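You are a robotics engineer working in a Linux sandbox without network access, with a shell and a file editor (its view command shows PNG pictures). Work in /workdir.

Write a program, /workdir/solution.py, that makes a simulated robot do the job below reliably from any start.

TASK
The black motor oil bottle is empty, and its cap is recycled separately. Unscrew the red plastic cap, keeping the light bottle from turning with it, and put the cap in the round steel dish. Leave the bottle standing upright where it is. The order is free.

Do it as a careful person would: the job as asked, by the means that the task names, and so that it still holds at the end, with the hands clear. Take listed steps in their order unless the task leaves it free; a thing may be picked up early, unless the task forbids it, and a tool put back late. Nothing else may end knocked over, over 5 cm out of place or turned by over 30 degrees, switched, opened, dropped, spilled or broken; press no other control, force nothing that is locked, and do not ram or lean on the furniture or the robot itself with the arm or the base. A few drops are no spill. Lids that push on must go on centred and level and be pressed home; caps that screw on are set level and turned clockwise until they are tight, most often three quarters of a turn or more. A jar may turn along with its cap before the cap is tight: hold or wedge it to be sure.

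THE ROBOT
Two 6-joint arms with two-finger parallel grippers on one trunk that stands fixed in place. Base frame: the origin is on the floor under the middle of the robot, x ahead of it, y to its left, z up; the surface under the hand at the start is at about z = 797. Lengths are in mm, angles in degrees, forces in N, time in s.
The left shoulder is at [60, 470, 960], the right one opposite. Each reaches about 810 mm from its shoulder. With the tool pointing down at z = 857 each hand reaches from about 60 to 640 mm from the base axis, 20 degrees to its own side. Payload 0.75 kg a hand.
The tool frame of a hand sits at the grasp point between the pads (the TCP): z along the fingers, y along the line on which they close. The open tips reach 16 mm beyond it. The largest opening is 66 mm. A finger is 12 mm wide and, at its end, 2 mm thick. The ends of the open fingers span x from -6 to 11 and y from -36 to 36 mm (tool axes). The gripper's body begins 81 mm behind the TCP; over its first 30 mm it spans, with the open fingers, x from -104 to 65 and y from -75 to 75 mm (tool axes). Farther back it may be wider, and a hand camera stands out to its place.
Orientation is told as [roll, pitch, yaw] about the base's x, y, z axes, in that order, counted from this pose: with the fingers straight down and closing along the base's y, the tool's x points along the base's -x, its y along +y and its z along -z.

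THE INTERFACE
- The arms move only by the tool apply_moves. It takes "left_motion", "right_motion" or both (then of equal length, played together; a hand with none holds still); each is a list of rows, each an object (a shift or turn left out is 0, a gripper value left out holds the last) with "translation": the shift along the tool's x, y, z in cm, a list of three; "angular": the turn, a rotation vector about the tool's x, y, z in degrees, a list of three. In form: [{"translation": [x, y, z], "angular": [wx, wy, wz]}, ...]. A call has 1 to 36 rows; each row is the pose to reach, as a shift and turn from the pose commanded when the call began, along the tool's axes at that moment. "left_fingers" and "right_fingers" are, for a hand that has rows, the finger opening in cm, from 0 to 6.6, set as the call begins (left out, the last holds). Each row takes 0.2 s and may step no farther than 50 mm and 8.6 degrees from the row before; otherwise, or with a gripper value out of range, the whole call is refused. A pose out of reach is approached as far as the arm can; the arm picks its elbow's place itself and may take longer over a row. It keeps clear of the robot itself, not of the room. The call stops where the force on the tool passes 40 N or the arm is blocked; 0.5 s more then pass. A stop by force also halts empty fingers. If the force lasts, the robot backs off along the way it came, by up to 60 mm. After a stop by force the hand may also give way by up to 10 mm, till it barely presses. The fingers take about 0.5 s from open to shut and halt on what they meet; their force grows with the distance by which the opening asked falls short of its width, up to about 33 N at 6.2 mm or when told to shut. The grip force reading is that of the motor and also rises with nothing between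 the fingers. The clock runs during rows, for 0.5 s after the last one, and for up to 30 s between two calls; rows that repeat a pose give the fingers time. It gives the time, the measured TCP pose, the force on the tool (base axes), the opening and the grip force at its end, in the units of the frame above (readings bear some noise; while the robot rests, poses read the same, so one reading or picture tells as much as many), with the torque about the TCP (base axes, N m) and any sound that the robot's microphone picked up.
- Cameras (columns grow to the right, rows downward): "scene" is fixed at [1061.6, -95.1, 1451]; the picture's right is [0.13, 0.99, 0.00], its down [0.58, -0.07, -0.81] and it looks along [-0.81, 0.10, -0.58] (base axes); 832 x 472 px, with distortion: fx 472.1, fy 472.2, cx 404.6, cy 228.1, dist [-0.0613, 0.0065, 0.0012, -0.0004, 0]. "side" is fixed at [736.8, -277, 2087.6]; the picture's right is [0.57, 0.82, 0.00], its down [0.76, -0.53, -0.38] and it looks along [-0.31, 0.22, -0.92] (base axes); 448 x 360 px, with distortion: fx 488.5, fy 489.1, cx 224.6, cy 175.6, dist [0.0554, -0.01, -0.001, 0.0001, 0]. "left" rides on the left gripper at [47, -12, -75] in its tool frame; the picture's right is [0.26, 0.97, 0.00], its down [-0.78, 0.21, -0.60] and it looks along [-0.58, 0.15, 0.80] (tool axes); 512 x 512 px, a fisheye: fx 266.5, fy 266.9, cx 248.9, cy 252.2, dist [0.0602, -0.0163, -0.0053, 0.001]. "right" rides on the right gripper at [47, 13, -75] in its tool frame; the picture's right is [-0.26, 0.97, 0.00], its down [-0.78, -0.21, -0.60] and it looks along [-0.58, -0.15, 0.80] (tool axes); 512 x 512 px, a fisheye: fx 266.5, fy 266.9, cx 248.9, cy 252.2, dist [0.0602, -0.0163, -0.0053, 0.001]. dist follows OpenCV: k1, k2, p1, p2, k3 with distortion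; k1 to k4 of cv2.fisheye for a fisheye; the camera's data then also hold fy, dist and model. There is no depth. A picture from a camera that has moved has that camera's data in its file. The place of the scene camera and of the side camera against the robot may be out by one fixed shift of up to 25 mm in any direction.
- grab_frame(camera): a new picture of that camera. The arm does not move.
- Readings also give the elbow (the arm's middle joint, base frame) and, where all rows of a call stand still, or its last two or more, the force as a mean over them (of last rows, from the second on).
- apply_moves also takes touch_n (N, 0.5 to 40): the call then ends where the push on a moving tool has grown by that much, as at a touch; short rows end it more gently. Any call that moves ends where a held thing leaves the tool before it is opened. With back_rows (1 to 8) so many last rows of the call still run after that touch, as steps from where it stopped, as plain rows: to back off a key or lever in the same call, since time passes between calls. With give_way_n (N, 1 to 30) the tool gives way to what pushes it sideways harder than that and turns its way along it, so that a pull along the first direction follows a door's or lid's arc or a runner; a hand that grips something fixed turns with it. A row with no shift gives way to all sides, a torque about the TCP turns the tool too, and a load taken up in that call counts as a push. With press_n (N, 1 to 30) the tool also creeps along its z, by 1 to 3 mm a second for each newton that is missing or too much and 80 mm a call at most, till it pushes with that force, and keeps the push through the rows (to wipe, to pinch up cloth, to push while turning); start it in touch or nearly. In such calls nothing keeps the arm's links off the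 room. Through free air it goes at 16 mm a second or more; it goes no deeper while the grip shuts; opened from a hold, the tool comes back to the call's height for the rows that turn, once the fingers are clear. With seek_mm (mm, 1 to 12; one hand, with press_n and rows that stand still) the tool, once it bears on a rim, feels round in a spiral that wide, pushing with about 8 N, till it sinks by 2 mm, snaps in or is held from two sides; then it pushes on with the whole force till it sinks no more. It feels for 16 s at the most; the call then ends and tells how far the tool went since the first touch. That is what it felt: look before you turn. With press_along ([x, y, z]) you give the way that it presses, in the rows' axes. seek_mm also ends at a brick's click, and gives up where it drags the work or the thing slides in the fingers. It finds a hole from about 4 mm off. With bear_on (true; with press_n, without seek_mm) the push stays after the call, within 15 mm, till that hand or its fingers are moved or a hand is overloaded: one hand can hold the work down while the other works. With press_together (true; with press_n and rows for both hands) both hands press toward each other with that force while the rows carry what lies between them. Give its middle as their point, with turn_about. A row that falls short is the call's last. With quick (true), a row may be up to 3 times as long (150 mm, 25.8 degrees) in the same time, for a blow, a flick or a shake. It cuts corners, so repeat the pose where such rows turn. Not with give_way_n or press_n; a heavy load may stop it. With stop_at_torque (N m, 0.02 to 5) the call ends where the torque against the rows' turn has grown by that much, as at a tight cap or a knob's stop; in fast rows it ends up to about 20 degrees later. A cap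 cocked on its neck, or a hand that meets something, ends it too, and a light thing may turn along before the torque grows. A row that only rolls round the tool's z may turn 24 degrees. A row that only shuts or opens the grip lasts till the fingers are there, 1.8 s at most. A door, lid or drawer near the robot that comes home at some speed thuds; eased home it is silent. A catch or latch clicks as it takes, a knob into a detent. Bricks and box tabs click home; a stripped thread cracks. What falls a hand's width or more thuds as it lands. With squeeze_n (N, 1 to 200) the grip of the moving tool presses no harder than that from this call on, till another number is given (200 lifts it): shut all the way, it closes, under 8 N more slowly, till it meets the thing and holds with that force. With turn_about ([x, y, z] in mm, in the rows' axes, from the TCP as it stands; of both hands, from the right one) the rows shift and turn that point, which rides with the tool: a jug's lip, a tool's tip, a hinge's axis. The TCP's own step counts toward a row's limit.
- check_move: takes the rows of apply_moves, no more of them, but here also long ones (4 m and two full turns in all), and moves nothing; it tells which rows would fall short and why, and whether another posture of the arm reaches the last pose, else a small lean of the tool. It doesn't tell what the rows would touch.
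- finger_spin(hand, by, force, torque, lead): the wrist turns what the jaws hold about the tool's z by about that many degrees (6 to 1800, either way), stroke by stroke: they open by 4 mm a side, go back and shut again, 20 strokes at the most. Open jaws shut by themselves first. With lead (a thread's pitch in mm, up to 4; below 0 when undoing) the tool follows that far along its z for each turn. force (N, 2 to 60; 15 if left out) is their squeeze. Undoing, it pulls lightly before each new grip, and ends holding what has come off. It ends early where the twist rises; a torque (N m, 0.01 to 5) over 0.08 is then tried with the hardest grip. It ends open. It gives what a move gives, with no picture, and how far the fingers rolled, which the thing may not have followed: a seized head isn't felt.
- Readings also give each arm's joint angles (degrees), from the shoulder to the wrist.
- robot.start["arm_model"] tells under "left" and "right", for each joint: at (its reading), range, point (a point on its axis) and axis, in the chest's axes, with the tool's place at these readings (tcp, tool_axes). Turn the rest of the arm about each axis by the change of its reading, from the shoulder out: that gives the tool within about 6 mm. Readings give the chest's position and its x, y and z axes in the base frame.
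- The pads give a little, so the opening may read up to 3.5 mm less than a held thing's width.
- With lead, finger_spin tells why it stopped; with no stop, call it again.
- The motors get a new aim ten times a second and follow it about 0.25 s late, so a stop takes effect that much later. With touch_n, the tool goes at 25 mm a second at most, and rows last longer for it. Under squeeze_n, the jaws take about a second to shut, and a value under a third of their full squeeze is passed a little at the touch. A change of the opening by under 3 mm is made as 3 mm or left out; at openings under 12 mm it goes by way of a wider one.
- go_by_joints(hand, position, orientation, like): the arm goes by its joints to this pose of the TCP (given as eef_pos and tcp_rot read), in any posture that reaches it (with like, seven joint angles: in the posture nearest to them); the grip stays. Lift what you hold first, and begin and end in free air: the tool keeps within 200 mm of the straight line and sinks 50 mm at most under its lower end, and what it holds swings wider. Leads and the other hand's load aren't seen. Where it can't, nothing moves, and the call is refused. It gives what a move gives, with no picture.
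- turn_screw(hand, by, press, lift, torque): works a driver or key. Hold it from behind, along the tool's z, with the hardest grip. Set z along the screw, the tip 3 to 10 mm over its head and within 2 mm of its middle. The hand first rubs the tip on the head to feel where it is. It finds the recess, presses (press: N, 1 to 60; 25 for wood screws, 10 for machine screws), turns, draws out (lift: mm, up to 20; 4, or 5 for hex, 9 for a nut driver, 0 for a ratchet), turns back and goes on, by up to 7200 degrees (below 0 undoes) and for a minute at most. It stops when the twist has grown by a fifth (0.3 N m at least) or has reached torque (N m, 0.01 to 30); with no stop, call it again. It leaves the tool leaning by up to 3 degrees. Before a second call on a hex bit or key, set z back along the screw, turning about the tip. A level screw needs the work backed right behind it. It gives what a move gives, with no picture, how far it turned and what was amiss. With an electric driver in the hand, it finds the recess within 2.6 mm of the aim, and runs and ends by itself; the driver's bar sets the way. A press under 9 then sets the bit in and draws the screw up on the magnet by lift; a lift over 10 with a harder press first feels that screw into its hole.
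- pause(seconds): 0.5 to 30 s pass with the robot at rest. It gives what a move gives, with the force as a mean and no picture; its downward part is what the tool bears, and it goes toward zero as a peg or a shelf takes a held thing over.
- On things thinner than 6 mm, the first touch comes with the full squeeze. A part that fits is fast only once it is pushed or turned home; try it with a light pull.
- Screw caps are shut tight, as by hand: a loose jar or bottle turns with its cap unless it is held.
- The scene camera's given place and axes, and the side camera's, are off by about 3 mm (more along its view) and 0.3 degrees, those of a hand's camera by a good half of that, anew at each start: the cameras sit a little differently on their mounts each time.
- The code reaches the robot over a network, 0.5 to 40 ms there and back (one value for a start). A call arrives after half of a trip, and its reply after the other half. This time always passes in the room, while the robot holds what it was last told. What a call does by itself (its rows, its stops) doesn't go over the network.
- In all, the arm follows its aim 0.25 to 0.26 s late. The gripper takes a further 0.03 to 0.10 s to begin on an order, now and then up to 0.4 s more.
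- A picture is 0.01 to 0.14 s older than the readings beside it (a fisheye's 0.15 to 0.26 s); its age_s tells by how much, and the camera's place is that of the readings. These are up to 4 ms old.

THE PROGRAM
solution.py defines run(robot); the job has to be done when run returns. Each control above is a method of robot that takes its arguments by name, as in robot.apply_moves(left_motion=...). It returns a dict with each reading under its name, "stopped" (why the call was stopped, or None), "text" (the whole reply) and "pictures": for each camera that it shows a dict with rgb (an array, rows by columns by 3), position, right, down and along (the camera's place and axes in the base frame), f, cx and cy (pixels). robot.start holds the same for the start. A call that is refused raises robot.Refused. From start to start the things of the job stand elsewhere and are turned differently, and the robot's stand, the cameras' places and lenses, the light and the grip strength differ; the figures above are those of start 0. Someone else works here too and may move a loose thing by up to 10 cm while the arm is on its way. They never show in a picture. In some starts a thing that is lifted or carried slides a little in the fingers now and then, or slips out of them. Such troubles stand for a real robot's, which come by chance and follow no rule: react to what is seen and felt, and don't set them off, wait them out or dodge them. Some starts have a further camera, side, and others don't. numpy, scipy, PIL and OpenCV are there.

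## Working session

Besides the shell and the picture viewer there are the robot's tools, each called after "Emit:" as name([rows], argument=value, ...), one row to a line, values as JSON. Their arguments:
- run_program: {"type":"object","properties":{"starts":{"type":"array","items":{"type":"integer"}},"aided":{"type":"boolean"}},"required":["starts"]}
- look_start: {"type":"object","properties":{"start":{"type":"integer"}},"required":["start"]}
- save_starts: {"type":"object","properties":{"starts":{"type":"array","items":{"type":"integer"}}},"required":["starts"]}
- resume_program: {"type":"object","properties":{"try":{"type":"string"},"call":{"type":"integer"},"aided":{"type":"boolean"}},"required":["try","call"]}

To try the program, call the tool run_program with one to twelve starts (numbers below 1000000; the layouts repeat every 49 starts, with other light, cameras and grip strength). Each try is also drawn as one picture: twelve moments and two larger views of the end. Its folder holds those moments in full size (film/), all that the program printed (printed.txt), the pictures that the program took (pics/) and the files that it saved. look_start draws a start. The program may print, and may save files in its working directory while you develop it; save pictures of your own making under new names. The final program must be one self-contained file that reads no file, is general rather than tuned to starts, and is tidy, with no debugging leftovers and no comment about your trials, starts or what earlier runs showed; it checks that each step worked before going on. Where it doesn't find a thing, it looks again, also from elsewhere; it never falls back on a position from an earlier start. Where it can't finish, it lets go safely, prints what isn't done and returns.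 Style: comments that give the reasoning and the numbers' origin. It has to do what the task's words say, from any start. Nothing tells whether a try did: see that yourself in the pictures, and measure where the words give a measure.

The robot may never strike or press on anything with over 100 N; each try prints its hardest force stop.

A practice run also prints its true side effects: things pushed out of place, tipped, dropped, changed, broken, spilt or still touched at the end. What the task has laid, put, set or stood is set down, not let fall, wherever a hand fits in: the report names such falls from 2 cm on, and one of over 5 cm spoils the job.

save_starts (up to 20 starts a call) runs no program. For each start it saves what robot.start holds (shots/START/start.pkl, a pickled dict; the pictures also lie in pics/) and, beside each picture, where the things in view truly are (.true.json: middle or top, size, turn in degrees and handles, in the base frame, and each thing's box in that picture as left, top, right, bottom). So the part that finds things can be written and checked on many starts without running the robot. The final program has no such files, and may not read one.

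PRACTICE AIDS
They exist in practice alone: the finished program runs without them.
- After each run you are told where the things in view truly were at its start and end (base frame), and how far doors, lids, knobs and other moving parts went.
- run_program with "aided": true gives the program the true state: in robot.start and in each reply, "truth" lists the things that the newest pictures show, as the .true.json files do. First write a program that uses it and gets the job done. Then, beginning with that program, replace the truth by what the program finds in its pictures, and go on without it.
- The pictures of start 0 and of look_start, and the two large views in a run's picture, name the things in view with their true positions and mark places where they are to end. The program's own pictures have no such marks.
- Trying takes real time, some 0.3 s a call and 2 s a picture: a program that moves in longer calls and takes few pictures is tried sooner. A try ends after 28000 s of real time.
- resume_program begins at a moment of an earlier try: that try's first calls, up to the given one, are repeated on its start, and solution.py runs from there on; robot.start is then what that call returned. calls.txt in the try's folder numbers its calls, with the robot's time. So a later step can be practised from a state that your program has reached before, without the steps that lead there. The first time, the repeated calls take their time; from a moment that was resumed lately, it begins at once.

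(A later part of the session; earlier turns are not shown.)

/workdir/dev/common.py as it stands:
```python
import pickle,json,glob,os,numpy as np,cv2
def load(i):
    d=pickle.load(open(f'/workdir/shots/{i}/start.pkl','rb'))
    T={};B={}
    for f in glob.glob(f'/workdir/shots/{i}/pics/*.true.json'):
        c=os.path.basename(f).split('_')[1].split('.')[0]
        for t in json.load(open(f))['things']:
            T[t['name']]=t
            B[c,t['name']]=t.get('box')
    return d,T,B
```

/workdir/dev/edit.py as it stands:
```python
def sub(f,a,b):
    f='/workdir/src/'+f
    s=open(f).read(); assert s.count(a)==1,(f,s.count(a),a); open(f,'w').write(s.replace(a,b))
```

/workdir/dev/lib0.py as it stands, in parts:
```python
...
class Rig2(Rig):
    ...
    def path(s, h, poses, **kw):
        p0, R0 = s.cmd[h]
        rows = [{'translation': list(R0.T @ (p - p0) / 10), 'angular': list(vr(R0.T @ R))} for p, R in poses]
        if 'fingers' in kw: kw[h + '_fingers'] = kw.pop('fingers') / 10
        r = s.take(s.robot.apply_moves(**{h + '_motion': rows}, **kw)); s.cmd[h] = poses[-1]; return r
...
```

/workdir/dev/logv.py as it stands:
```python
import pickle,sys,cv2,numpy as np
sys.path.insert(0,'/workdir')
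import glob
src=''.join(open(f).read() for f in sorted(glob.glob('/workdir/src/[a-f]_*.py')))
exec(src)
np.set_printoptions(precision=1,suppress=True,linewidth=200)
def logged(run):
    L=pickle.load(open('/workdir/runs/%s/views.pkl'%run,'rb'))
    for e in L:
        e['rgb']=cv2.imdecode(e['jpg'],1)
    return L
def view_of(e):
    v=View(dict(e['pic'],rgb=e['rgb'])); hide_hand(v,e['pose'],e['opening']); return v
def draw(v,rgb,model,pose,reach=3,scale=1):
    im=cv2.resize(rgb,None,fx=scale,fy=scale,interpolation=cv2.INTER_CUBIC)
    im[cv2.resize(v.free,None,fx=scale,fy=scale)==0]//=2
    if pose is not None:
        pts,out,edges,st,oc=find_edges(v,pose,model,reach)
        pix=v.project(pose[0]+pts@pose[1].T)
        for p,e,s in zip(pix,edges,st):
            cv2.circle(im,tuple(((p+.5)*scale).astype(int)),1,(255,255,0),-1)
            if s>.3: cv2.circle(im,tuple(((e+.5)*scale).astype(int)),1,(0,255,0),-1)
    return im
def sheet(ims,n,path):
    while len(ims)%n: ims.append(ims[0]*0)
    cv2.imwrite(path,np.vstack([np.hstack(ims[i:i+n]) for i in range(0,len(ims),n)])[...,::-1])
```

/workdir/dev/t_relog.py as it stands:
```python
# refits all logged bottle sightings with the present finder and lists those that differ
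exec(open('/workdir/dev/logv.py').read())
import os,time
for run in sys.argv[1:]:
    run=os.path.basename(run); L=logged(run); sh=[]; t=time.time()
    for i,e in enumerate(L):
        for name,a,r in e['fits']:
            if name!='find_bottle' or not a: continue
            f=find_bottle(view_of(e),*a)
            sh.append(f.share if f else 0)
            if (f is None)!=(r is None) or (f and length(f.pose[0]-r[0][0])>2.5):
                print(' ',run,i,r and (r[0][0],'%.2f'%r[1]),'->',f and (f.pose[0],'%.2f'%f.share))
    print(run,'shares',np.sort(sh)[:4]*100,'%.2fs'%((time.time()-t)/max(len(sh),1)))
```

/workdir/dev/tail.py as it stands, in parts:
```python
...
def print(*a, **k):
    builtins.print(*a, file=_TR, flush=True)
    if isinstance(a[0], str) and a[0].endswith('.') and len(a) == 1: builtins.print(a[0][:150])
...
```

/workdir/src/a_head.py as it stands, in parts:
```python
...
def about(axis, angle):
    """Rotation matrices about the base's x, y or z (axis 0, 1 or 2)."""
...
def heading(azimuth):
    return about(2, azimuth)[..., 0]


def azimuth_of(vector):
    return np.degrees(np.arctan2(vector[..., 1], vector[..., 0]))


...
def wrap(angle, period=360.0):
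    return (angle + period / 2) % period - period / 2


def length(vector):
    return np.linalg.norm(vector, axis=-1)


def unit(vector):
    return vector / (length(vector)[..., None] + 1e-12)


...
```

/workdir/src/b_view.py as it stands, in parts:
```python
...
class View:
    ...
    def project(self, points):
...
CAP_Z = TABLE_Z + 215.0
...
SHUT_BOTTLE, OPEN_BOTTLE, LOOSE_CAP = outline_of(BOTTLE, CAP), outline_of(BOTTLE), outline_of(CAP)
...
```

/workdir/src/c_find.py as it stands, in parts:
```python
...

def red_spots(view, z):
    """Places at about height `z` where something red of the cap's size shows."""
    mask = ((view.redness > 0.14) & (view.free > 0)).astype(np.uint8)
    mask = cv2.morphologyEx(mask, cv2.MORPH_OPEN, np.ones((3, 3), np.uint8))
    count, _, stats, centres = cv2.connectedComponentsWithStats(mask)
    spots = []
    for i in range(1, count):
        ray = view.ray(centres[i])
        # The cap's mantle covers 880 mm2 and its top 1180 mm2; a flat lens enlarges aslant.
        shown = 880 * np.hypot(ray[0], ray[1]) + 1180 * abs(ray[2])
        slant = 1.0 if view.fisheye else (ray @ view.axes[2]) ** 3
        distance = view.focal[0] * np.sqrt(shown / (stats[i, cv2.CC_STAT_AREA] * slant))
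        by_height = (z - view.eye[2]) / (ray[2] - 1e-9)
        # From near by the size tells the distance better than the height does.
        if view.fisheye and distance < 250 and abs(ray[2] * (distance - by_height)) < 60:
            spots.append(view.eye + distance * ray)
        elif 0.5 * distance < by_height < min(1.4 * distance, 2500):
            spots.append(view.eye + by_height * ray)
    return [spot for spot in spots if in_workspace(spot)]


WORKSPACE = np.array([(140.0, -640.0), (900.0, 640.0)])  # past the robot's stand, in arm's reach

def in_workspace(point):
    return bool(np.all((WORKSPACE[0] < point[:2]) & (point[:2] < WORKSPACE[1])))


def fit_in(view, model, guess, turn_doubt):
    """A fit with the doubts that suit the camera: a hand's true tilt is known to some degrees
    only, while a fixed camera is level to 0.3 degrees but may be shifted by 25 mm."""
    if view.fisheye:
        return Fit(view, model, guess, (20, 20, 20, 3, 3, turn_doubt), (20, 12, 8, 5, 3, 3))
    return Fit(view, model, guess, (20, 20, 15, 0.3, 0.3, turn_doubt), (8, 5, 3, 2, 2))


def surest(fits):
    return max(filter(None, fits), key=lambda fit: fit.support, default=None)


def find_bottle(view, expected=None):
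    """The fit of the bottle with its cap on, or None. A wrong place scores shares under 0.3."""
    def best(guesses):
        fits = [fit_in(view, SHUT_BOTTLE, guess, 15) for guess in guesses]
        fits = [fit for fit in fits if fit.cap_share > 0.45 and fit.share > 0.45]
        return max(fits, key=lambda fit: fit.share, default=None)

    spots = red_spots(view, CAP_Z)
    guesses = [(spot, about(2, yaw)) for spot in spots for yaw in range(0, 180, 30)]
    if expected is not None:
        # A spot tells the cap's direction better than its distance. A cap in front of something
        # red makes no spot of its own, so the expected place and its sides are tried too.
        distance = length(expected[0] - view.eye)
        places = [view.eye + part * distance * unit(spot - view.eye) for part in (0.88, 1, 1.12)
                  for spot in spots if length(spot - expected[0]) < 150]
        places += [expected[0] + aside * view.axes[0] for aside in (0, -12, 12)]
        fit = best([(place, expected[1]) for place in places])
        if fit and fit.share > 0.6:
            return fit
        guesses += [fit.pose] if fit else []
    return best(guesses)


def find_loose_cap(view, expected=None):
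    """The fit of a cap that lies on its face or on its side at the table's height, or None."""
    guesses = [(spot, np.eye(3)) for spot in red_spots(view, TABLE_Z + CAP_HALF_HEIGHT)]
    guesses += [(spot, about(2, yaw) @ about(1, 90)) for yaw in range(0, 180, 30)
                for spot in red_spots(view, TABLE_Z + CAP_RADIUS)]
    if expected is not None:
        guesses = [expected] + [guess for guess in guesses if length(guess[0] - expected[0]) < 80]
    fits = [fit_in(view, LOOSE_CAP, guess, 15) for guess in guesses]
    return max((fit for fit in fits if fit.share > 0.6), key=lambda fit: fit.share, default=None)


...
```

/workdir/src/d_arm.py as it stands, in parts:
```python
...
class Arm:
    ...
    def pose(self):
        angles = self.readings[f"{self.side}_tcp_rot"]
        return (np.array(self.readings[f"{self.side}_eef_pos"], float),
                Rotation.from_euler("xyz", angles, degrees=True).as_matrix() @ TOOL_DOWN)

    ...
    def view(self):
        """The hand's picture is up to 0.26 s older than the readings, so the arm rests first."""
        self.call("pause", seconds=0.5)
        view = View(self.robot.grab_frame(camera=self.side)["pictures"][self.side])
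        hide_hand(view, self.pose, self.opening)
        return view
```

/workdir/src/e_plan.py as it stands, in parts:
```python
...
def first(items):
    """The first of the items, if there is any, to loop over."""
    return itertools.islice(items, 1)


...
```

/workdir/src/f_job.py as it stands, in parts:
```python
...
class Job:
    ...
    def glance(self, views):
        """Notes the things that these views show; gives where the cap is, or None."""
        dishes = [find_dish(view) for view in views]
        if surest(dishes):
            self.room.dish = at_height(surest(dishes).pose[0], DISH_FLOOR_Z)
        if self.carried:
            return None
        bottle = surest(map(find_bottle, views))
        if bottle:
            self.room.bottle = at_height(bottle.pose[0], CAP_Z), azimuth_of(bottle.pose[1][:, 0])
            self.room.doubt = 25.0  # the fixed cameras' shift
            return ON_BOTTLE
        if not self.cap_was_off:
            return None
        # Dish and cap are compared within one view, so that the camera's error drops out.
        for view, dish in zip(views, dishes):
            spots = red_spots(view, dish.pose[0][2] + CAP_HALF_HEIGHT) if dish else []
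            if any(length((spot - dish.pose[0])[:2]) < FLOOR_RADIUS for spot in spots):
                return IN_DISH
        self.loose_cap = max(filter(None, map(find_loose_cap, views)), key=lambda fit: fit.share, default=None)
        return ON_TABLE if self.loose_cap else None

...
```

View /tmp/v/a.png

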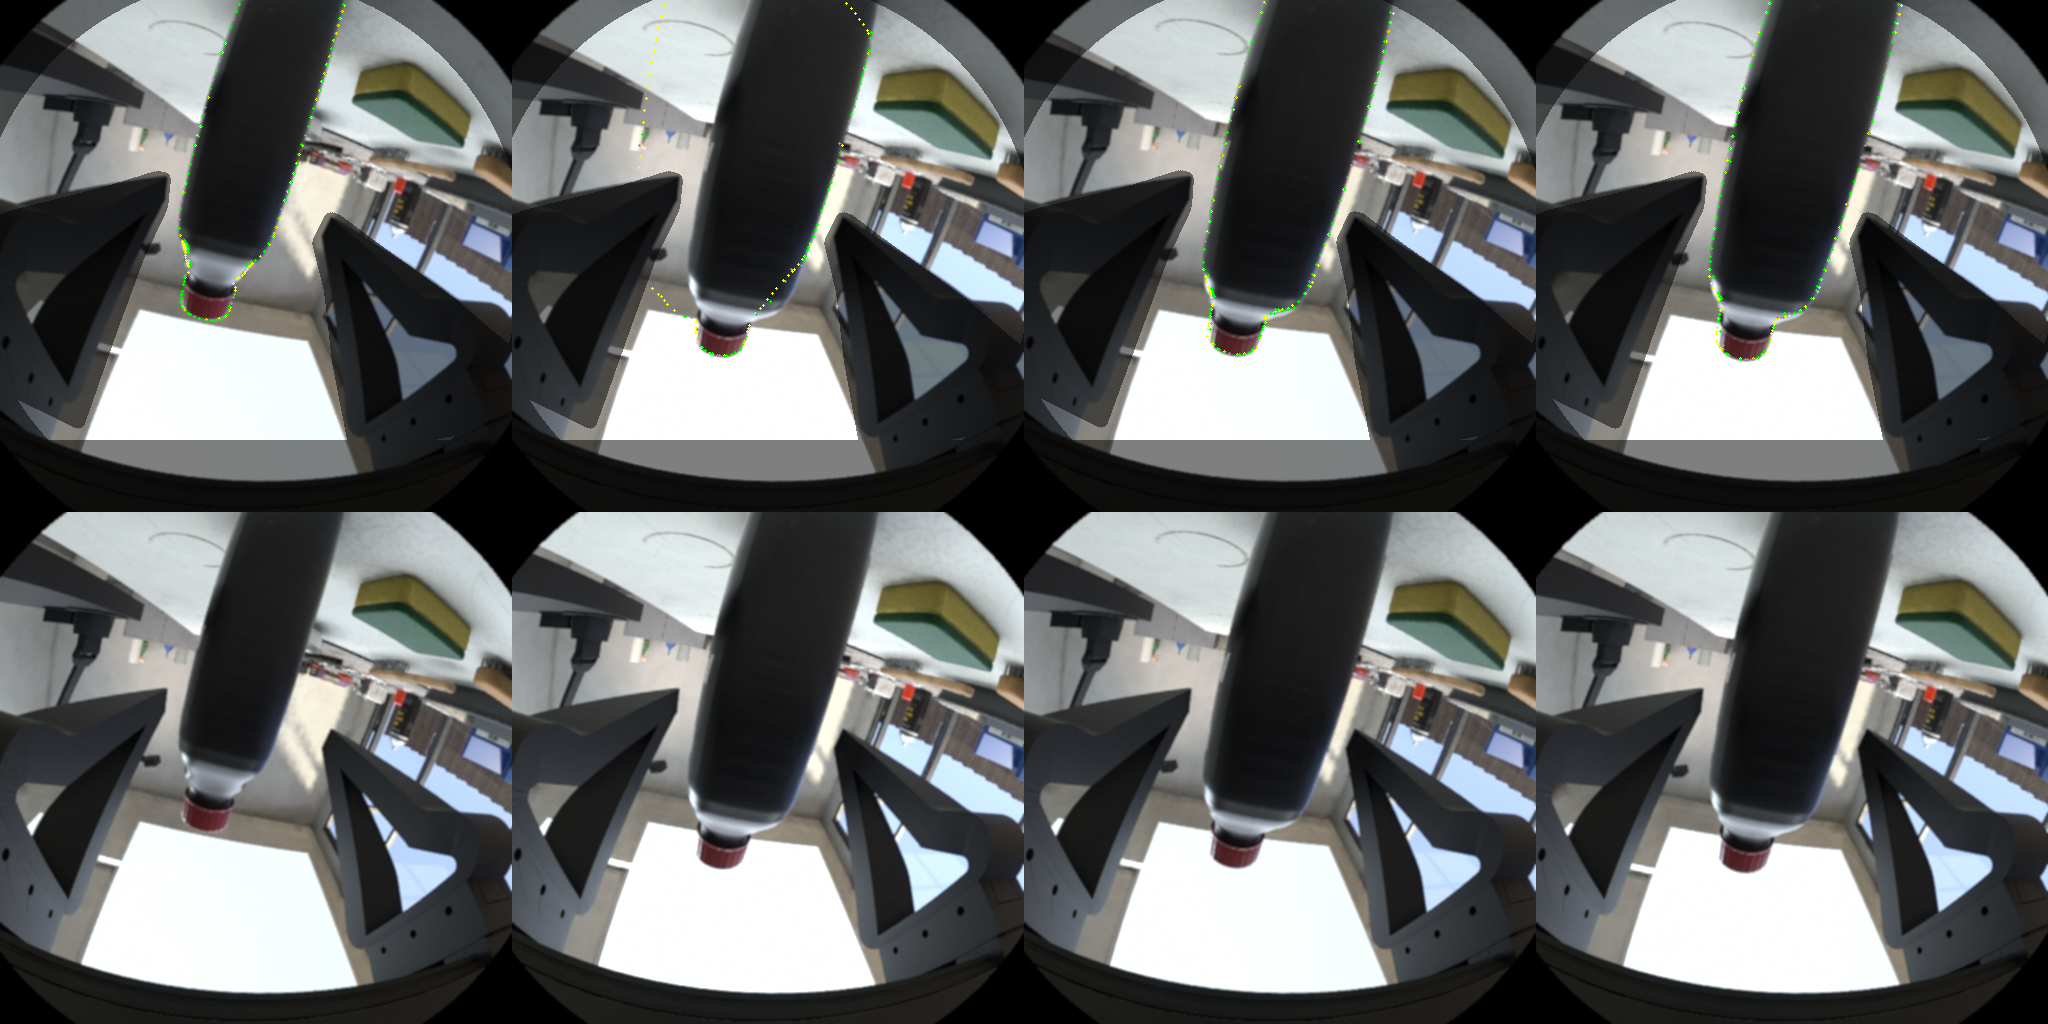

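```bash
cd /workdir && cat > /tmp/v/s2.py <<'E'
import sys,glob,os; sys.path.insert(0,'/workdir/dev')
from logv import *
rows=[]
for d in sorted(glob.glob('/workdir/runs/01[2-5]_*')):
    run=os.path.basename(d)
    if not os.path.exists(d+'/views.pkl'): continue
    L=pickle.load(open(d+'/views.pkl','rb'))
    for i,e in enumerate(L):
        for name,a,r in e['fits']:
            if name=='find_bottle': rows.append((run,i)+((r[1],r[2]) if r else (0,0)))
print(len(rows))
print('lowest share');[print('  ',r) for r in sorted(rows,key=lambda r:r[2])[:12]]
print('lowest cap share');[print('  ',r) for r in sorted(rows,key=lambda r:r[3])[:12]]
E
python /tmp/v/s2.py; cat dev/t_find.py; cat dev/t_bare.py | head -20; ls runs/015_start60/pics | head -40; ls shots | wc -l
```

```text
751
lowest share
   ('015_start57', 1, np.float64(0.4666319529173871), np.float64(0.824739402831846))
   ('015_start60', 2, np.float64(0.48134931580310597), np.float64(0.5762212898054603))
   ('012_start5', 15, np.float64(0.49996704593135005), np.float64(0.5029232199052596))
   ('012_start5', 9, np.float64(0.5043420186183081), np.float64(0.6076387984190931))
   ('012_start5', 11, np.float64(0.510756993146584), np.float64(0.5607390117073784))
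   ('012_start5', 1, np.float64(0.511526167957244), np.float64(0.47980341068715354))
   ('012_start5', 19, np.float64(0.5142281362161134), np.float64(0.579717822573975))
   ('012_start5', 7, np.float64(0.5193191442043373), np.float64(0.5467225630086494))
   ('012_start5', 5, np.float64(0.523201994929005), np.float64(0.6014341282577546))
   ('012_start5', 17, np.float64(0.5250907705105191), np.float64(0.5483402345115258))
   ('012_start5', 3, np.float64(0.5296738195684684), np.float64(0.6067147927286529))
   ('012_start5', 13, np.float64(0.5393902779793599), np.float64(0.5405589575127583))
lowest cap share
   ('015_start60', 5, np.float64(0.6090886138219074), np.float64(0.4568937180021368))
   ('015_start60', 6, np.float64(0.5454018798960293), np.float64(0.4639986865664793))
   ('012_start5', 1, np.float64(0.511526167957244), np.float64(0.47980341068715354))
   ('013_start18', 4, np.float64(0.608676826130342), np.float64(0.5014521418579407))
   ('012_start5', 15, np.float64(0.49996704593135005), np.float64(0.5029232199052596))
   ('012_start1', 3, np.float64(0.5637096229403604), np.float64(0.5118471090741887))
   ('012_start11', 2, np.float64(0.6361499644124249), np.float64(0.5145012530615171))
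   ('015_start50', 3, np.float64(0.5747817284011711), np.float64(0.5184999245287044))
   ('014_start31', 3, np.float64(0.5921371837256233), np.float64(0.5349471842912955))
   ('012_start5', 13, np.float64(0.5393902779793599), np.float64(0.5405589575127583))
   ('012_start4', 2, np.float64(0.6736567863066333), np.float64(0.5445200434407783))
   ('012_start5', 7, np.float64(0.5193191442043373), np.float64(0.5467225630086494))
import sys,time; sys.path.insert(0,'dev')
from common import *
exec(''.join(open('src/'+f).read() for f in ('a_head.py','b_view.py','c_find.py')))
np.set_printoptions(precision=0,suppress=True,linewidth=200)
for i in range(36):
    d,T,B=load(i); s='%2d'%i; t0=time.time()
    for cam in ('scene','side','left','right'):
        v=View(d['pictures'][cam])
        if v.fisheye:
            hide_hand(v,(np.array(d[cam+'_eef_pos']),Rotation.from_euler('xyz',d[cam+'_tcp_rot'],degrees=True).as_matrix()@TOOL_DOWN),66)
        if sys.argv[1]=='b':
            f=find_bottle(v)
            s+=' | '+('%-34s'%'-' if f is None else '%4.0f %4.0f %4.0f y%4.0f s%.2f %.2f %3.0f '%(*(f.pose[0]-T['lid']['centre']),wrap(azimuth_of(f.pose[1][:,0])-T['motor oil bottle']['yaw'],180),f.share,f.cap_share,f.support))
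        elif sys.argv[1]=='d':
            f=find_dish(v)
            s+=' | '+('%-25s'%'-' if f is None else '%4.0f %4.0f %4.0f s%.2f %3.0f '%(*(f.pose[0]-at_height(T['steel parts dish']['centre'],811)),f.share,f.support))
        else:
            f=find_loose_cap(v)
            s+=' | '+('%-25s'%'-' if f is None else '%4.0f %4.0f %4.0f s%.2f %3.0f '%(*(f.pose[0]),f.share,f.support))
    print(s,'%.1fs'%(time.time()-t0))
import sys,time; sys.path.insert(0,'dev')
from common import *
exec(''.join(open('src/'+f).read() for f in ('a_head.py','b_view.py','c_find.py')))
o=[]
for i in (0,6,8,11,15,17,19,23,26):
    d,T,B=load(i); c=np.array(T['steel parts dish']['centre']); row=[]
    X,Y=np.meshgrid(np.arange(850,100,-5.),np.arange(450,-450,-5.),indexing='ij'); P=np.stack([X,Y,797+0*X],-1)
    for cam in ('scene','side','left'):
        v=View(d['pictures'][cam])
        if v.fisheye:
            hide_hand(v,(np.array(d[cam+'_eef_pos']),Rotation.from_euler('xyz',d[cam+'_tcp_rot'],degrees=True).as_matrix()@TOOL_DOWN),66)
        im=v.sample(np.ascontiguousarray(d['pictures'][cam]['rgb'][...,::-1]),v.project(P))
        m=shows_table(v,P,c); im2=im.copy(); im2[m]=(0,200,0); row+= [im,im2]
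    o.append(np.vstack(row))
cv2.imwrite('dev/v.png',np.hstack(o))
000_left.json
000_left.png
000_right.json
000_right.png
000_scene.json
000_scene.png
000_side.json
000_side.png
006_scene.json
006_scene.png
007_side.json
007_side.png
012_left.json
012_left.png
016_left.json
016_left.png
020_left.json
020_left.png
021_scene.json
021_scene.png
022_side.json
022_side.png
027_scene.json
027_scene.png
028_side.json
028_side.png
033_left.json
033_left.png
037_left.json
037_left.png
041_left.json
041_left.png
044_left.json
044_left.png
056_right.json
056_right.png
059_right.json
059_right.png
063_right.json
063_right.png
36
```

```bash
cd /workdir && cat > /tmp/v/s.py <<'E'
import sys; sys.path.insert(0,'/workdir/dev')
from logv import *
ims=[];raw=[]
for run,i in (('015_start57',1),('012_start5',9),('012_start5',1),('013_start18',4)):
    e=logged(run)[i]; v=view_of(e); name,a,r=e['fits'][0]
    ims.append(draw(v,e['rgb'],SHUT_BOTTLE,r[0],3,1)); raw.append(e['rgb'])
sheet(ims+raw,4,'/tmp/v/a.png')
E
python /tmp/v/s.py
cat > /tmp/v/s3.py <<'E'
# scores of wrong fits: all guesses in logged views, split by distance from the accepted fit
import sys,glob,os; sys.path.insert(0,'/workdir/dev')
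from logv import *
wrong=[];openb=[]
for d in sorted(glob.glob('/workdir/runs/015_*')):
    run=os.path.basename(d); L=logged(run)
    for i,e in enumerate(L[:8]):
        for name,a,r in e['fits']:
            if name!='find_bottle' or not r or (run,i)==('015_start60',2): continue
            v=view_of(e)
            G=[(s,about(2,y)) for s in red_spots(v,CAP_Z) for y in range(0,180,30)]+[(a[0][0]+50*heading(h),a[0][1]) for h in (0,90,180,270)]
            for g in G:
                f=fit_in(v,SHUT_BOTTLE,g,15)
                dp=length(f.pose[0]-r[0][0]); dy=abs(wrap(azimuth_of(f.pose[1][:,0])-azimuth_of(r[0][1][:,0]),180))
                if dp>8 or dy>10: wrong.append((round(f.share,2),round(f.cap_share,2),round(dp),round(dy),run,i,round(r[1],2)))
print(len(wrong))
for w in sorted(wrong,reverse=True)[:25]: print(*w)
print('far')
for w in sorted([w for w in wrong if w[2]>30],reverse=True)[:10]: print(*w)
E
python /tmp/v/s3.py
```

```text
847
0.75 0.98 0 25 015_start56 7 0.89
0.73 0.94 2 12 015_start51 3 0.94
0.72 0.98 0 14 015_start56 7 0.89
0.72 0.97 1 28 015_start49 4 0.84
0.69 0.98 0 15 015_start49 5 0.83
0.69 0.97 1 20 015_start49 7 0.84
0.69 0.97 0 27 015_start57 7 0.81
0.67 0.94 1 10 015_start57 7 0.81
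0.65 0.98 0 38 015_start59 6 0.74
0.65 0.93 1 21 015_start52 5 0.91
0.65 0.88 1 10 015_start59 7 0.86
0.64 0.96 2 52 015_start57 6 0.8
0.64 0.96 1 43 015_start57 7 0.81
0.64 0.96 0 53 015_start50 7 0.9
0.64 0.95 0 62 015_start50 6 0.8
0.64 0.95 0 62 015_start50 6 0.8
0.63 0.98 1 49 015_start50 5 0.75
0.63 0.97 0 80 015_start51 5 0.86
0.63 0.94 2 47 015_start57 6 0.8
0.62 0.98 0 43 015_start56 7 0.89
0.62 0.98 0 26 015_start49 7 0.84
0.62 0.98 0 26 015_start49 5 0.83
0.62 0.97 0 56 015_start51 7 0.85
0.62 0.97 0 30 015_start49 3 0.82
0.61 0.98 0 57 015_start51 5 0.86
far
0.43 0.01 46 18 015_start53 2 0.65
0.43 0.01 32 20 015_start53 3 0.71
0.43 0.0 49 17 015_start56 3 0.64
0.42 0.77 216 70 015_start54 0 0.84
0.42 0.75 218 72 015_start54 0 0.84
0.41 0.78 220 31 015_start54 0 0.84
0.39 0.2 71 5 015_start53 1 0.62
0.39 0.0 64 16 015_start56 2 0.61
0.38 0.41 282 47 015_start54 0 0.84
0.38 0.09 33 9 015_start60 3 0.84
```

View /tmp/v/a.png

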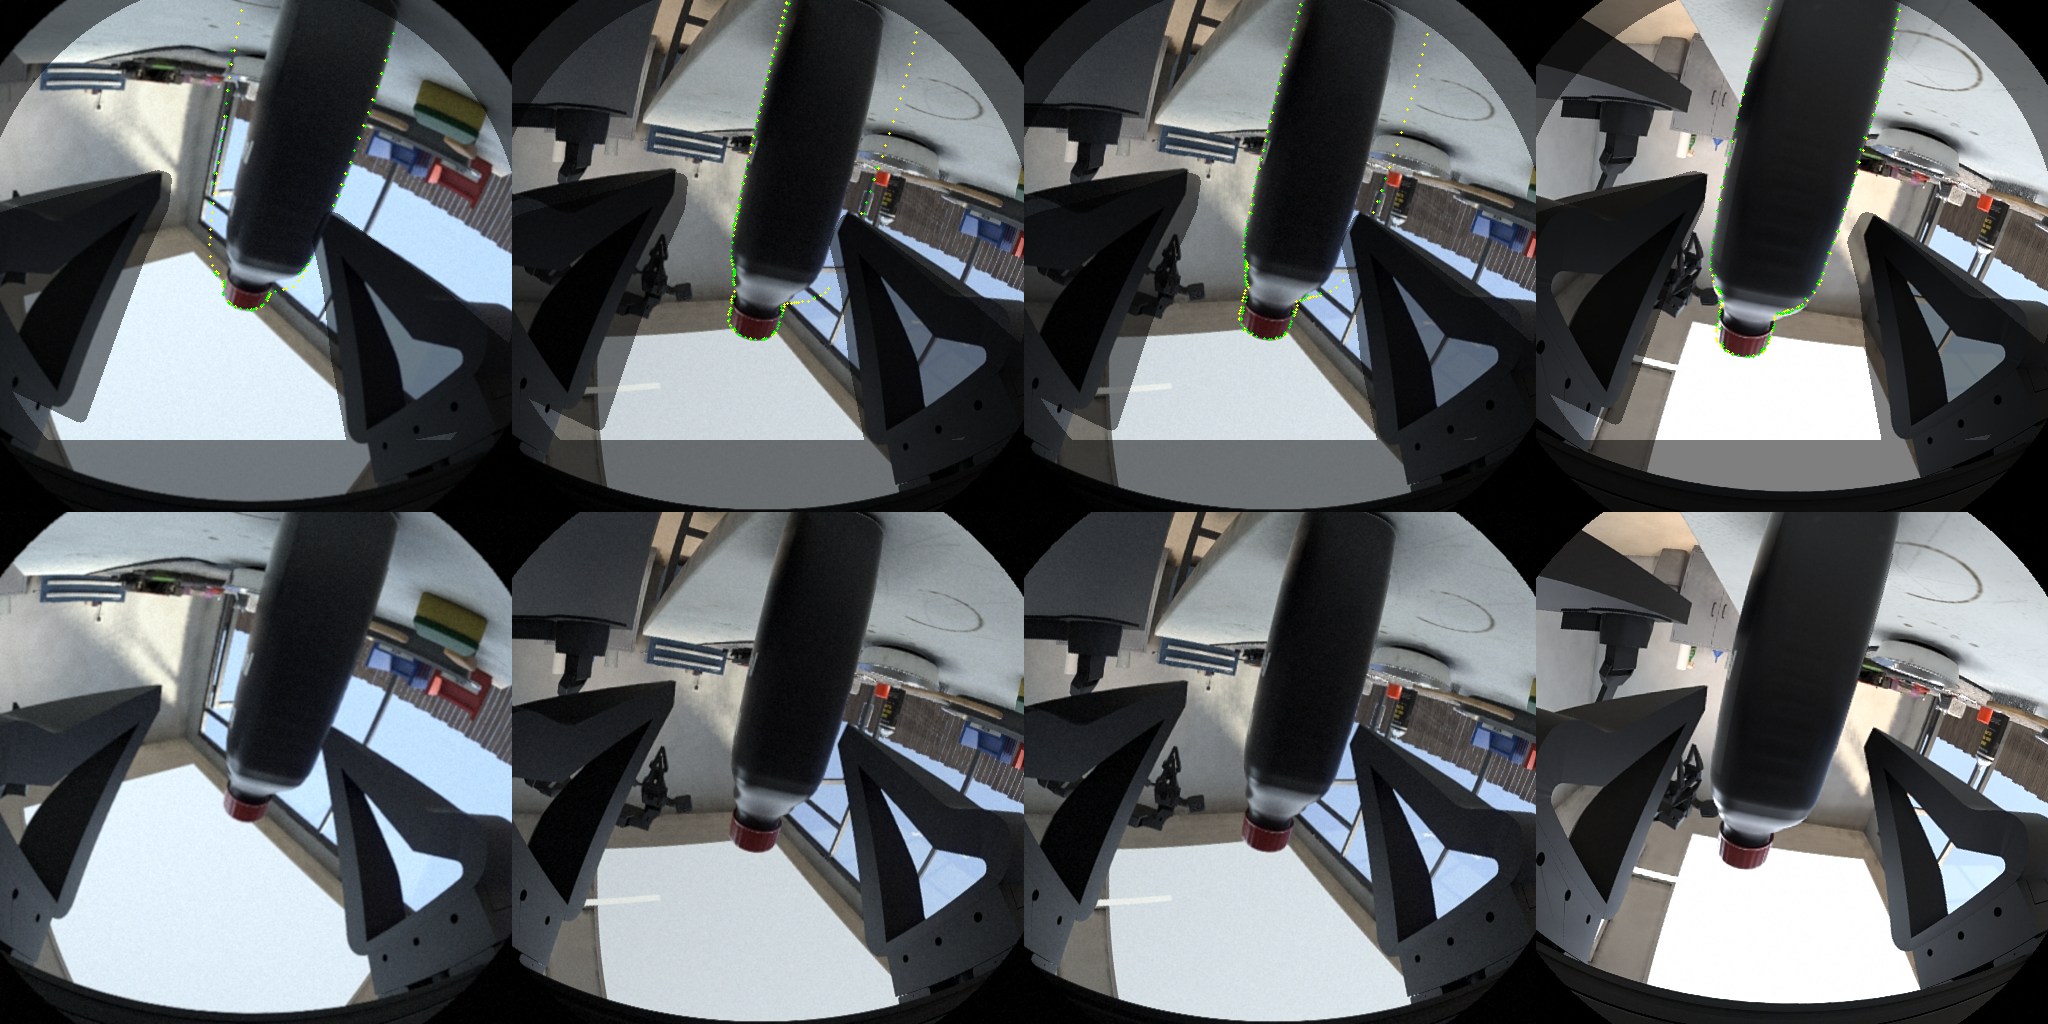

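```bash
cd /workdir && head -16 runs/015_start57/trace.txt | cut -c1-200; cat > /tmp/v/s.py <<'E'
import sys; sys.path.insert(0,'/workdir/dev')
from logv import *
e=logged('015_start57')[1]; v=view_of(e); name,a,r=e['fits'][0]
ex=a[0]; print(ex[0],azimuth_of(ex[1][:,0]),red_spots(v,CAP_Z))
dist=length(ex[0]-v.eye)
for s in red_spots(v,CAP_Z):
  for part in (0.88,1,1.12):
    for dy in (-16,-8,0,8,16):
        f=fit_in(v,SHUT_BOTTLE,(v.eye+part*dist*unit(s-v.eye),about(2,dy)@ex[1]),15)
        print(part,dy,f.pose[0],'%.1f'%azimuth_of(f.pose[1][:,0]),np.degrees(f.pose[1][:2,2]),'%.2f %.2f'%(f.share,f.cap_share))
E
python /tmp/v/s.py
```

```text
  t3 l travel at [ 285.8  410.9 1136.2] e [-1.   1.7  0.3] [ 0.1 -0.1  0.5] F 2 q4 100 w 66.0 o [ 277.5  -85.1 1124.8] 
  t5 r travel at [ 286.9 -407.7 1136.9] e [0.1 1.5 1. ] [ 0.1 -0.1 -0.1] F 14 q4 100 w 66.0 o [ 285.7  410.3 1136.5] 
GLANCE t5 on the bottle (array([ 491.7,  136.8, 1012. ]), '133') [680.3 -92.8 811. ] None
PLAN ('249', 'left', array([313.,  75., 104.]), array([-58. , -81.5,   0. ]), array([34.6, 74.6]), 48.0)
  t10 l travel at [ 413.   221.6 1074.1] e [-0.2  0.5  1.1] [ 0.2  0.1 -0.2] F 7 q4 115 w 66.0 o [ 286.4 -408.5 1135.9] 
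   #0 find_bottle (array([ 498.5,  128.8, 1021.1]), 'yaw 136.1', 'tilt', array([1.8, 3.5]), 's 0.83 0.82 n 127', 'lev', array([ 500.2,  132.1, 1018.3]))
PLAN ('255', 'left', array([316.1,  87. , 104. ]), array([-70.8, -96.9,   0. ]), array([16.3, 91.3]), 48.0)
  t16 l travel at [426.8 201.4 910.8] e [-1.5  0.  -1. ] [0.3 0.3 0. ] F 13 q4 140 w 66.0 o [ 286.2 -409.3 1135.8] 
   #1 find_bottle (array([ 506.2,  159.9, 1001.7]), 'yaw -37.1', 'tilt', array([ 9.4, -2.2]), 's 0.47 0.82 n 33', 'lev', array([ 490.2,  163.7, 1014.9]))
  t19 l follow at [411.  224.3 914.2] e [ 0.8  0.8 -0.5] [-0.1  0.1 -0.3] F 18 q4 146 w 66.0 o [ 286.1 -409.5 1135.8] 
   #2 find_bottle (array([ 516. ,  154.2, 1014.4]), 'yaw -41.5', 'tilt', array([2.2, 0.4]), 's 0.68 0.71 n 106', 'lev', array([ 512. ,  153.5, 1018. ]))
  t21 l follow at [436.6 218.9 919.3] e [-0.5 -0.7  1.5] [ 0.   0.  -0.2] F 12 q4 141 w 66.0 o [ 286.1 -409.6 1135.8] 
   #3 find_bottle (array([ 516.1,  153.9, 1014.4]), 'yaw -41.7', 'tilt', array([1.1, 1. ]), 's 0.70 0.79 n 76', 'lev', array([ 514.2,  152.2, 1014.7]))
  t24 l follow at [462.8 198.2 911.3] e [-0.7  0.8 -1.5] [-0.1  0.2  0.1] F 14 q4 134 w 66.0 o [ 286.  -409.7 1135.9] 
   #4 find_bottle (array([ 513. ,  153.6, 1010.8]), 'yaw -40.9', 'tilt', array([0.8, 1.1]), 's 0.76 0.76 n 64', 'lev', array([ 511.6,  151.6, 1010.7]))
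  t26 l follow at [460.9 196.3 911.2] e [0.7 0.2 2.4] [ 0.  -0.3 -0.2] F 8 q4 134 w 66.0 o [ 286.  -409.8 1136. ] 
[ 500.2  132.1 1012. ] -43.91650031347158 []
```

```bash
cd /workdir && cat > /tmp/v/s.py <<'E'
import sys,glob,os; sys.path.insert(0,'/workdir/dev')
from logv import *
e=logged('015_start57')[1]; v=view_of(e)
print(v.rgb[285:312:3,228:272:6].astype(int).reshape(9,-1))
print((v.redness[285:312:2,222:272:3]*100).astype(int))
mask = ((v.redness > 0.14) & (v.free > 0)).astype(np.uint8)
mask = cv2.morphologyEx(mask, cv2.MORPH_OPEN, np.ones((3, 3), np.uint8))
print(cv2.connectedComponentsWithStats(mask)[2])
n=0;miss=[]
for d in sorted(glob.glob('/workdir/runs/01[3-5]_*')):
    run=os.path.basename(d); L=logged(run)
    for i,e in enumerate(L):
        for name,a,r in e['fits']:
            if name!='find_bottle' or not r: continue
            v=view_of(e); n+=1
            s=red_spots(v,CAP_Z)
            if not any(length(np.cross(unit(x-v.eye),unit(r[0][0]-v.eye)))<0.1 for x in s):
                p=v.project(r[0][0][None])[0].astype(int)
                miss.append((run,i)); print(run,i,'%.2f'%r[1],'redness %.2f'%np.percentile(v.redness[p[1]-12:p[1]+12,p[0]-15:p[0]+15],80),'dist %.0f'%length(r[0][0]-v.eye))
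print(n,len(miss))
E
python /tmp/v/s.py
```

```text
[[150 120 125  60  46  50  19  16  19  13  13  16  21  22  25  33  34  36  37  36  38  26  22  25]
 [157 130 135 120  90  92  31  15  17  11   6  12  10   7  12  13  11  14  23  15  20  73  63  68]
 [155 128 134 120  84  88  85  43  44  37  16  19  14   3   9  17  11  13  52  34  36 101  95  96]
 [155 131 135 121  86  87  76  27  29  78  39  41  69  37  40  69  39  42  83  48  56  92  88  87]
 [149 124 130 107  68  73  74  26  27  68  23  23  65  23  23  67  28  30  88  54  59  89  89  82]
 [152 133 136  90  48  50  72  25  26  67  23  24  67  24  24  75  36  39  91  63  66  78  76  70]
 [216 210 209  80  36  40  72  25  27  69  26  29  70  27  27  83  45  47  97  77  75  74  69  64]
 [245 247 240 157 135 136  70  28  31  66  23  25  71  27  30  87  57  57 117 103  89  87  79  70]
 [243 242 239 246 244 238 179 165 165 115  92  94 110  83  84 129 112  99 123 108  91 115 103  87]]
[[ 0  5  8  9  7  2 -1 -4 -5 -3 -6 -6 -4 -3 -1  0  0]
 [ 0  5  7  9 11 16 11  2 -5 -8 -7 -5 -3 -2  0  2  2]
 [ 0  6  7 10 12 19 25 20  8  0 -3 -6  0  1  9  7  2]
 [ 1  6  6 11 14 27 27 22 24 17 12 11  9 14 14  9  2]
 [ 0  5  6 11 13 34 34 27 22 23 22 19 19 14 15  9  2]
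 [ 0  4  6 11 15 38 38 40 34 33 26 22 24 21 18 10  0]
 [ 0  3  6 10 17 37 39 41 40 40 38 34 31 24 17  8 -3]
 [-1  1  6 10 22 36 39 39 38 39 37 36 28 22 15  4 -2]
 [ 0  0  3  9 26 33 38 37 37 40 38 35 26 20 13  2 -2]
 [ 0  0  1  6 29 36 38 37 34 38 36 32 24 17  8  0  0]
 [ 0  0 -1  2 13 29 37 37 35 37 35 31 21 10  2 -2 -1]
 [ 0  0 -1  0  2  9 19 29 33 33 31 23 10  3  0 -1 -1]
 [ 0  0  0  0  0  1  3  6  9  9 12  6  1 -1  0  0 -2]
 [ 0  0  0  0 -1  0  0  0  1  1  0  0 -1 -1 -1 -1 -2]]
[[     0      0    512    512 260010]
 [   209     75     14      7     71]
 [   424    157     67     52   1525]
 [   233    287     33     22    538]]
013_start22 2 0.69 redness 0.07 dist 208
013_start24 2 0.73 redness 0.05 dist 201
013_start24 3 0.73 redness 0.02 dist 205
014_start27 1 0.76 redness 0.19 dist 228
014_start27 2 0.68 redness 0.21 dist 231
014_start27 3 0.69 redness 0.06 dist 206
014_start35 3 0.67 redness 0.02 dist 220
015_start51 2 0.81 redness 0.12 dist 203
015_start52 2 0.74 redness 0.13 dist 198
015_start52 3 0.81 redness 0.06 dist 201
015_start57 1 0.47 redness 0.10 dist 215
015_start57 4 0.76 redness 0.06 dist 204
015_start57 5 0.66 redness 0.04 dist 207
015_start58 4 0.62 redness 0.14 dist 191
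552 14
```

```bash
cd /workdir && cat > /tmp/v/e.py <<'E'
exec(open('/workdir/dev/edit.py').read())
s=open('/workdir/src/c_find.py').read()
a=s.index('def red_spots'); b=s.index('WORKSPACE = np.array')
s=s[:a]+'''def red_patches(view):
    """For each red patch: the ray to it, and how far off it would be if it were the cap."""
    mask = ((view.redness > 0.14) & (view.free > 0)).astype(np.uint8)
    mask = cv2.morphologyEx(mask, cv2.MORPH_OPEN, np.ones((3, 3), np.uint8))
    _, _, stats, centres = cv2.connectedComponentsWithStats(mask)
    for area, centre in zip(stats[1:, cv2.CC_STAT_AREA], centres[1:]):
        ray = view.ray(centre)
        # The cap's mantle covers 880 mm2 and its top 1180 mm2; a flat lens enlarges aslant.
        shown = 880 * np.hypot(ray[0], ray[1]) + 1180 * abs(ray[2])
        slant = 1.0 if view.fisheye else (ray @ view.axes[2]) ** 3
        yield ray, view.focal[0] * np.sqrt(shown / (area * slant))


def red_spots(view, z):
    """Places at about height `z` where something red of the cap's size shows."""
    spots = []
    for ray, by_size in red_patches(view):
        by_height = (z - view.eye[2]) / (ray[2] - 1e-9)
        # From near by the size tells the distance better than the height does.
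        if view.fisheye and by_size < 250 and abs(ray[2] * (by_size - by_height)) < 60:
            spots.append(view.eye + by_size * ray)
        elif 0.5 * by_size < by_height < min(1.4 * by_size, 2500):
            spots.append(view.eye + by_height * ray)
    return [spot for spot in spots if in_workspace(spot)]


'''+s[b:]
a=s.index('def find_bottle'); b=s.index('def find_loose_cap')
s=s[:a]+'''def bottle_guesses(view, expected):
    """Batches of poses from which to start fits of the bottle, the likeliest first."""
    if expected is not None:
        place, rotation = expected
        sight = place - view.eye
        # A red patch tells the cap's direction better than its distance.
        rays = [ray for ray, by_size in red_patches(view)
                if length(length(sight) * ray - sight) < 150 and by_size < 2.5 * length(sight)]
        yield [(view.eye + part * length(sight) * ray, rotation)
               for ray in rays + [unit(sight)] for part in (0.88, 1, 1.12)]
        # A cap in front of something red makes no patch of its own.
        yield [(view.eye + part * sight + aside * view.axes[0], rotation)
               for aside in (-36, -24, -12, 12, 24, 36) for part in (0.94, 1.06)]
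    yield [(spot, about(2, yaw)) for spot in red_spots(view, CAP_Z) for yaw in range(0, 180, 30)]


def find_bottle(view, expected=None):
    """The fit of the bottle with its cap on, or None. The whole outline scores a share of 0.6
    to 0.9, and one side alone up to 0.5. Glare eats into the cap's edge, so less is asked of it."""
    fits = []
    for guesses in bottle_guesses(view, expected):
        fits += [fit_in(view, SHUT_BOTTLE, guess, 15) for guess in guesses]
        fits = [fit for fit in fits if fit.share > 0.5 and fit.cap_share > 0.25]
        if any(fit.share > 0.65 for fit in fits):
            break
    return closest(fits)


'''+s[b:]
s=s.replace('''def surest(fits):
    return max(filter(None, fits), key=lambda fit: fit.support, default=None)
''','''def closest(fits):
    """The fit that matches the largest part of its outline, or None."""
    return max(filter(None, fits), key=lambda fit: fit.share, default=None)


def surest(fits):
    """The fit that rests on the most edge points, or None."""
    return max(filter(None, fits), key=lambda fit: fit.support, default=None)
''')
s=s.replace("    return max((fit for fit in fits if fit.share > 0.6), key=lambda fit: fit.share, default=None)\n","    return closest(fit for fit in fits if fit.share > 0.6)\n")
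open('/workdir/src/c_find.py','w').write(s)
sub('f_job.py',"max(filter(None, map(find_loose_cap, views)), key=lambda fit: fit.share, default=None)","closest(map(find_loose_cap, views))")
E
python /tmp/v/e.py && (python dev/t_relog.py runs/015_* runs/012_start5 > /tmp/v/r1.txt 2>&1 & python dev/t_relog.py runs/014_* runs/013_* > /tmp/v/r2.txt 2>&1; wait; cat /tmp/v/r1.txt /tmp/v/r2.txt)
```

```text
015_start49 shares [64.  72.6 75.6 76. ] 0.17s
015_start50 shares [59.8 62.6 63.7 71. ] 0.21s
015_start51 shares [72.9 73.5 75.2 78. ] 0.15s
015_start52 shares [74.1 79.8 80.1 81. ] 0.15s
015_start53 shares [63.2 64.8 71.  71.7] 0.17s
015_start54 shares [62.9 64.9 67.2 67.7] 0.18s
015_start55 shares [67.4 67.6 68.1 69.9] 0.14s
015_start56 shares [61.3 64.9 65.6 72.5] 0.18s
  015_start57 1 (array([ 506.2,  159.9, 1001.7]), '0.47') -> (array([ 510.8,  157.5, 1007.4]), '0.57')
015_start57 shares [57.3 67.2 67.7 70. ] 0.16s
015_start58 shares [61.7 64.2 66.8 67.4] 0.18s
015_start59 shares [66.8 70.1 70.5 71.8] 0.15s
  015_start60 2 (array([ 519.2,  188. , 1015. ]), '0.48') -> (array([ 518.8,  196.4, 1006.8]), '0.62')
015_start60 shares [60.9 61.1 61.8 65.8] 0.22s
  012_start5 1 (array([ 287.5,  107.4, 1005.4]), '0.51') -> (array([ 297.2,   96.9, 1017.7]), '0.62')
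  012_start5 3 (array([ 290.2,  104.6, 1008.6]), '0.53') -> (array([ 297.2,   96.7, 1018. ]), '0.65')
  012_start5 5 (array([ 289.4,  105.6, 1007.4]), '0.52') -> (array([ 296.9,   96.9, 1017.8]), '0.64')
  012_start5 7 (array([ 287.6,  107.2, 1005.8]), '0.52') -> (array([ 297.4,   96.3, 1018.5]), '0.64')
  012_start5 9 (array([ 290.8,  104.3, 1008.6]), '0.50') -> (array([ 297.1,   96.9, 1017.7]), '0.62')
  012_start5 11 (array([ 288.5,  106.4, 1006.6]), '0.51') -> (array([ 297.4,   96.6, 1018.5]), '0.64')
  012_start5 13 (array([ 288.5,  106.1, 1006.7]), '0.54') -> (array([ 297.4,   96.3, 1018.2]), '0.63')
  012_start5 15 (array([ 288.7,  106.1, 1006.6]), '0.50') -> (array([ 296.8,   97.4, 1017.2]), '0.62')
  012_start5 17 (array([ 287.9,  106.9, 1006. ]), '0.53') -> (array([ 297. ,   97.3, 1017.6]), '0.63')
  012_start5 19 (array([ 289. ,  106.1, 1007. ]), '0.51') -> (array([ 295.9,   98.7, 1016.2]), '0.66')
012_start5 shares [61.6 62.4 62.5 63.2] 0.34s
014_start26 shares [68.2 74.3 75.7 76.8] 0.16s
014_start27 shares [66.  70.9 72.8 73.4] 0.17s
014_start28 shares [64.2 68.  70.3 77.6] 0.19s
014_start29 shares [67.2 69.8 72.6 75.2] 0.19s
014_start30 shares [72.  72.4 73.2 73.4] 0.15s
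014_start31 shares [59.5 59.8 65.3 72.5] 0.17s
014_start32 shares [67.5 69.4 70.2 71.8] 0.14s
014_start33 shares [61.6 63.2 70.3 75.3] 0.19s
014_start34 shares [72.4 73.4 74.4 74.5] 0.15s
014_start35 shares [67.5 74.4 75.9 77.7] 0.15s
013_start15 shares [66.6 66.8 68.9 71.7] 0.19s
  013_start16 0 (array([429.8,  74.2, 995.5]), '0.85') -> (array([435.2,  73.2, 992.9]), '0.58')
013_start16 shares [57.8 65.5 65.9 68.6] 0.18s
013_start17 shares [72.4 72.5 74.9 75.2] 0.14s
013_start18 shares [61.2 61.4 68.4 69.4] 0.20s
013_start19 shares [67.4 68.9 69.5 70. ] 0.16s
013_start20 shares [65.9 67.2 67.5 67.6] 0.17s
013_start21 shares [65.5 67.5 73.2 75.9] 0.17s
013_start22 shares [68.6 69.2 72.1 72.8] 0.17s
013_start23 shares [72.1 74.9 77.4 78.3] 0.17s
013_start24 shares [67.9 69.5 71.  73.1] 0.17s
013_start25 shares [67.6 71.4 72.4 74.2] 0.21s
013_start5 shares [62.4 63.  68.7 70. ] 0.21s
```

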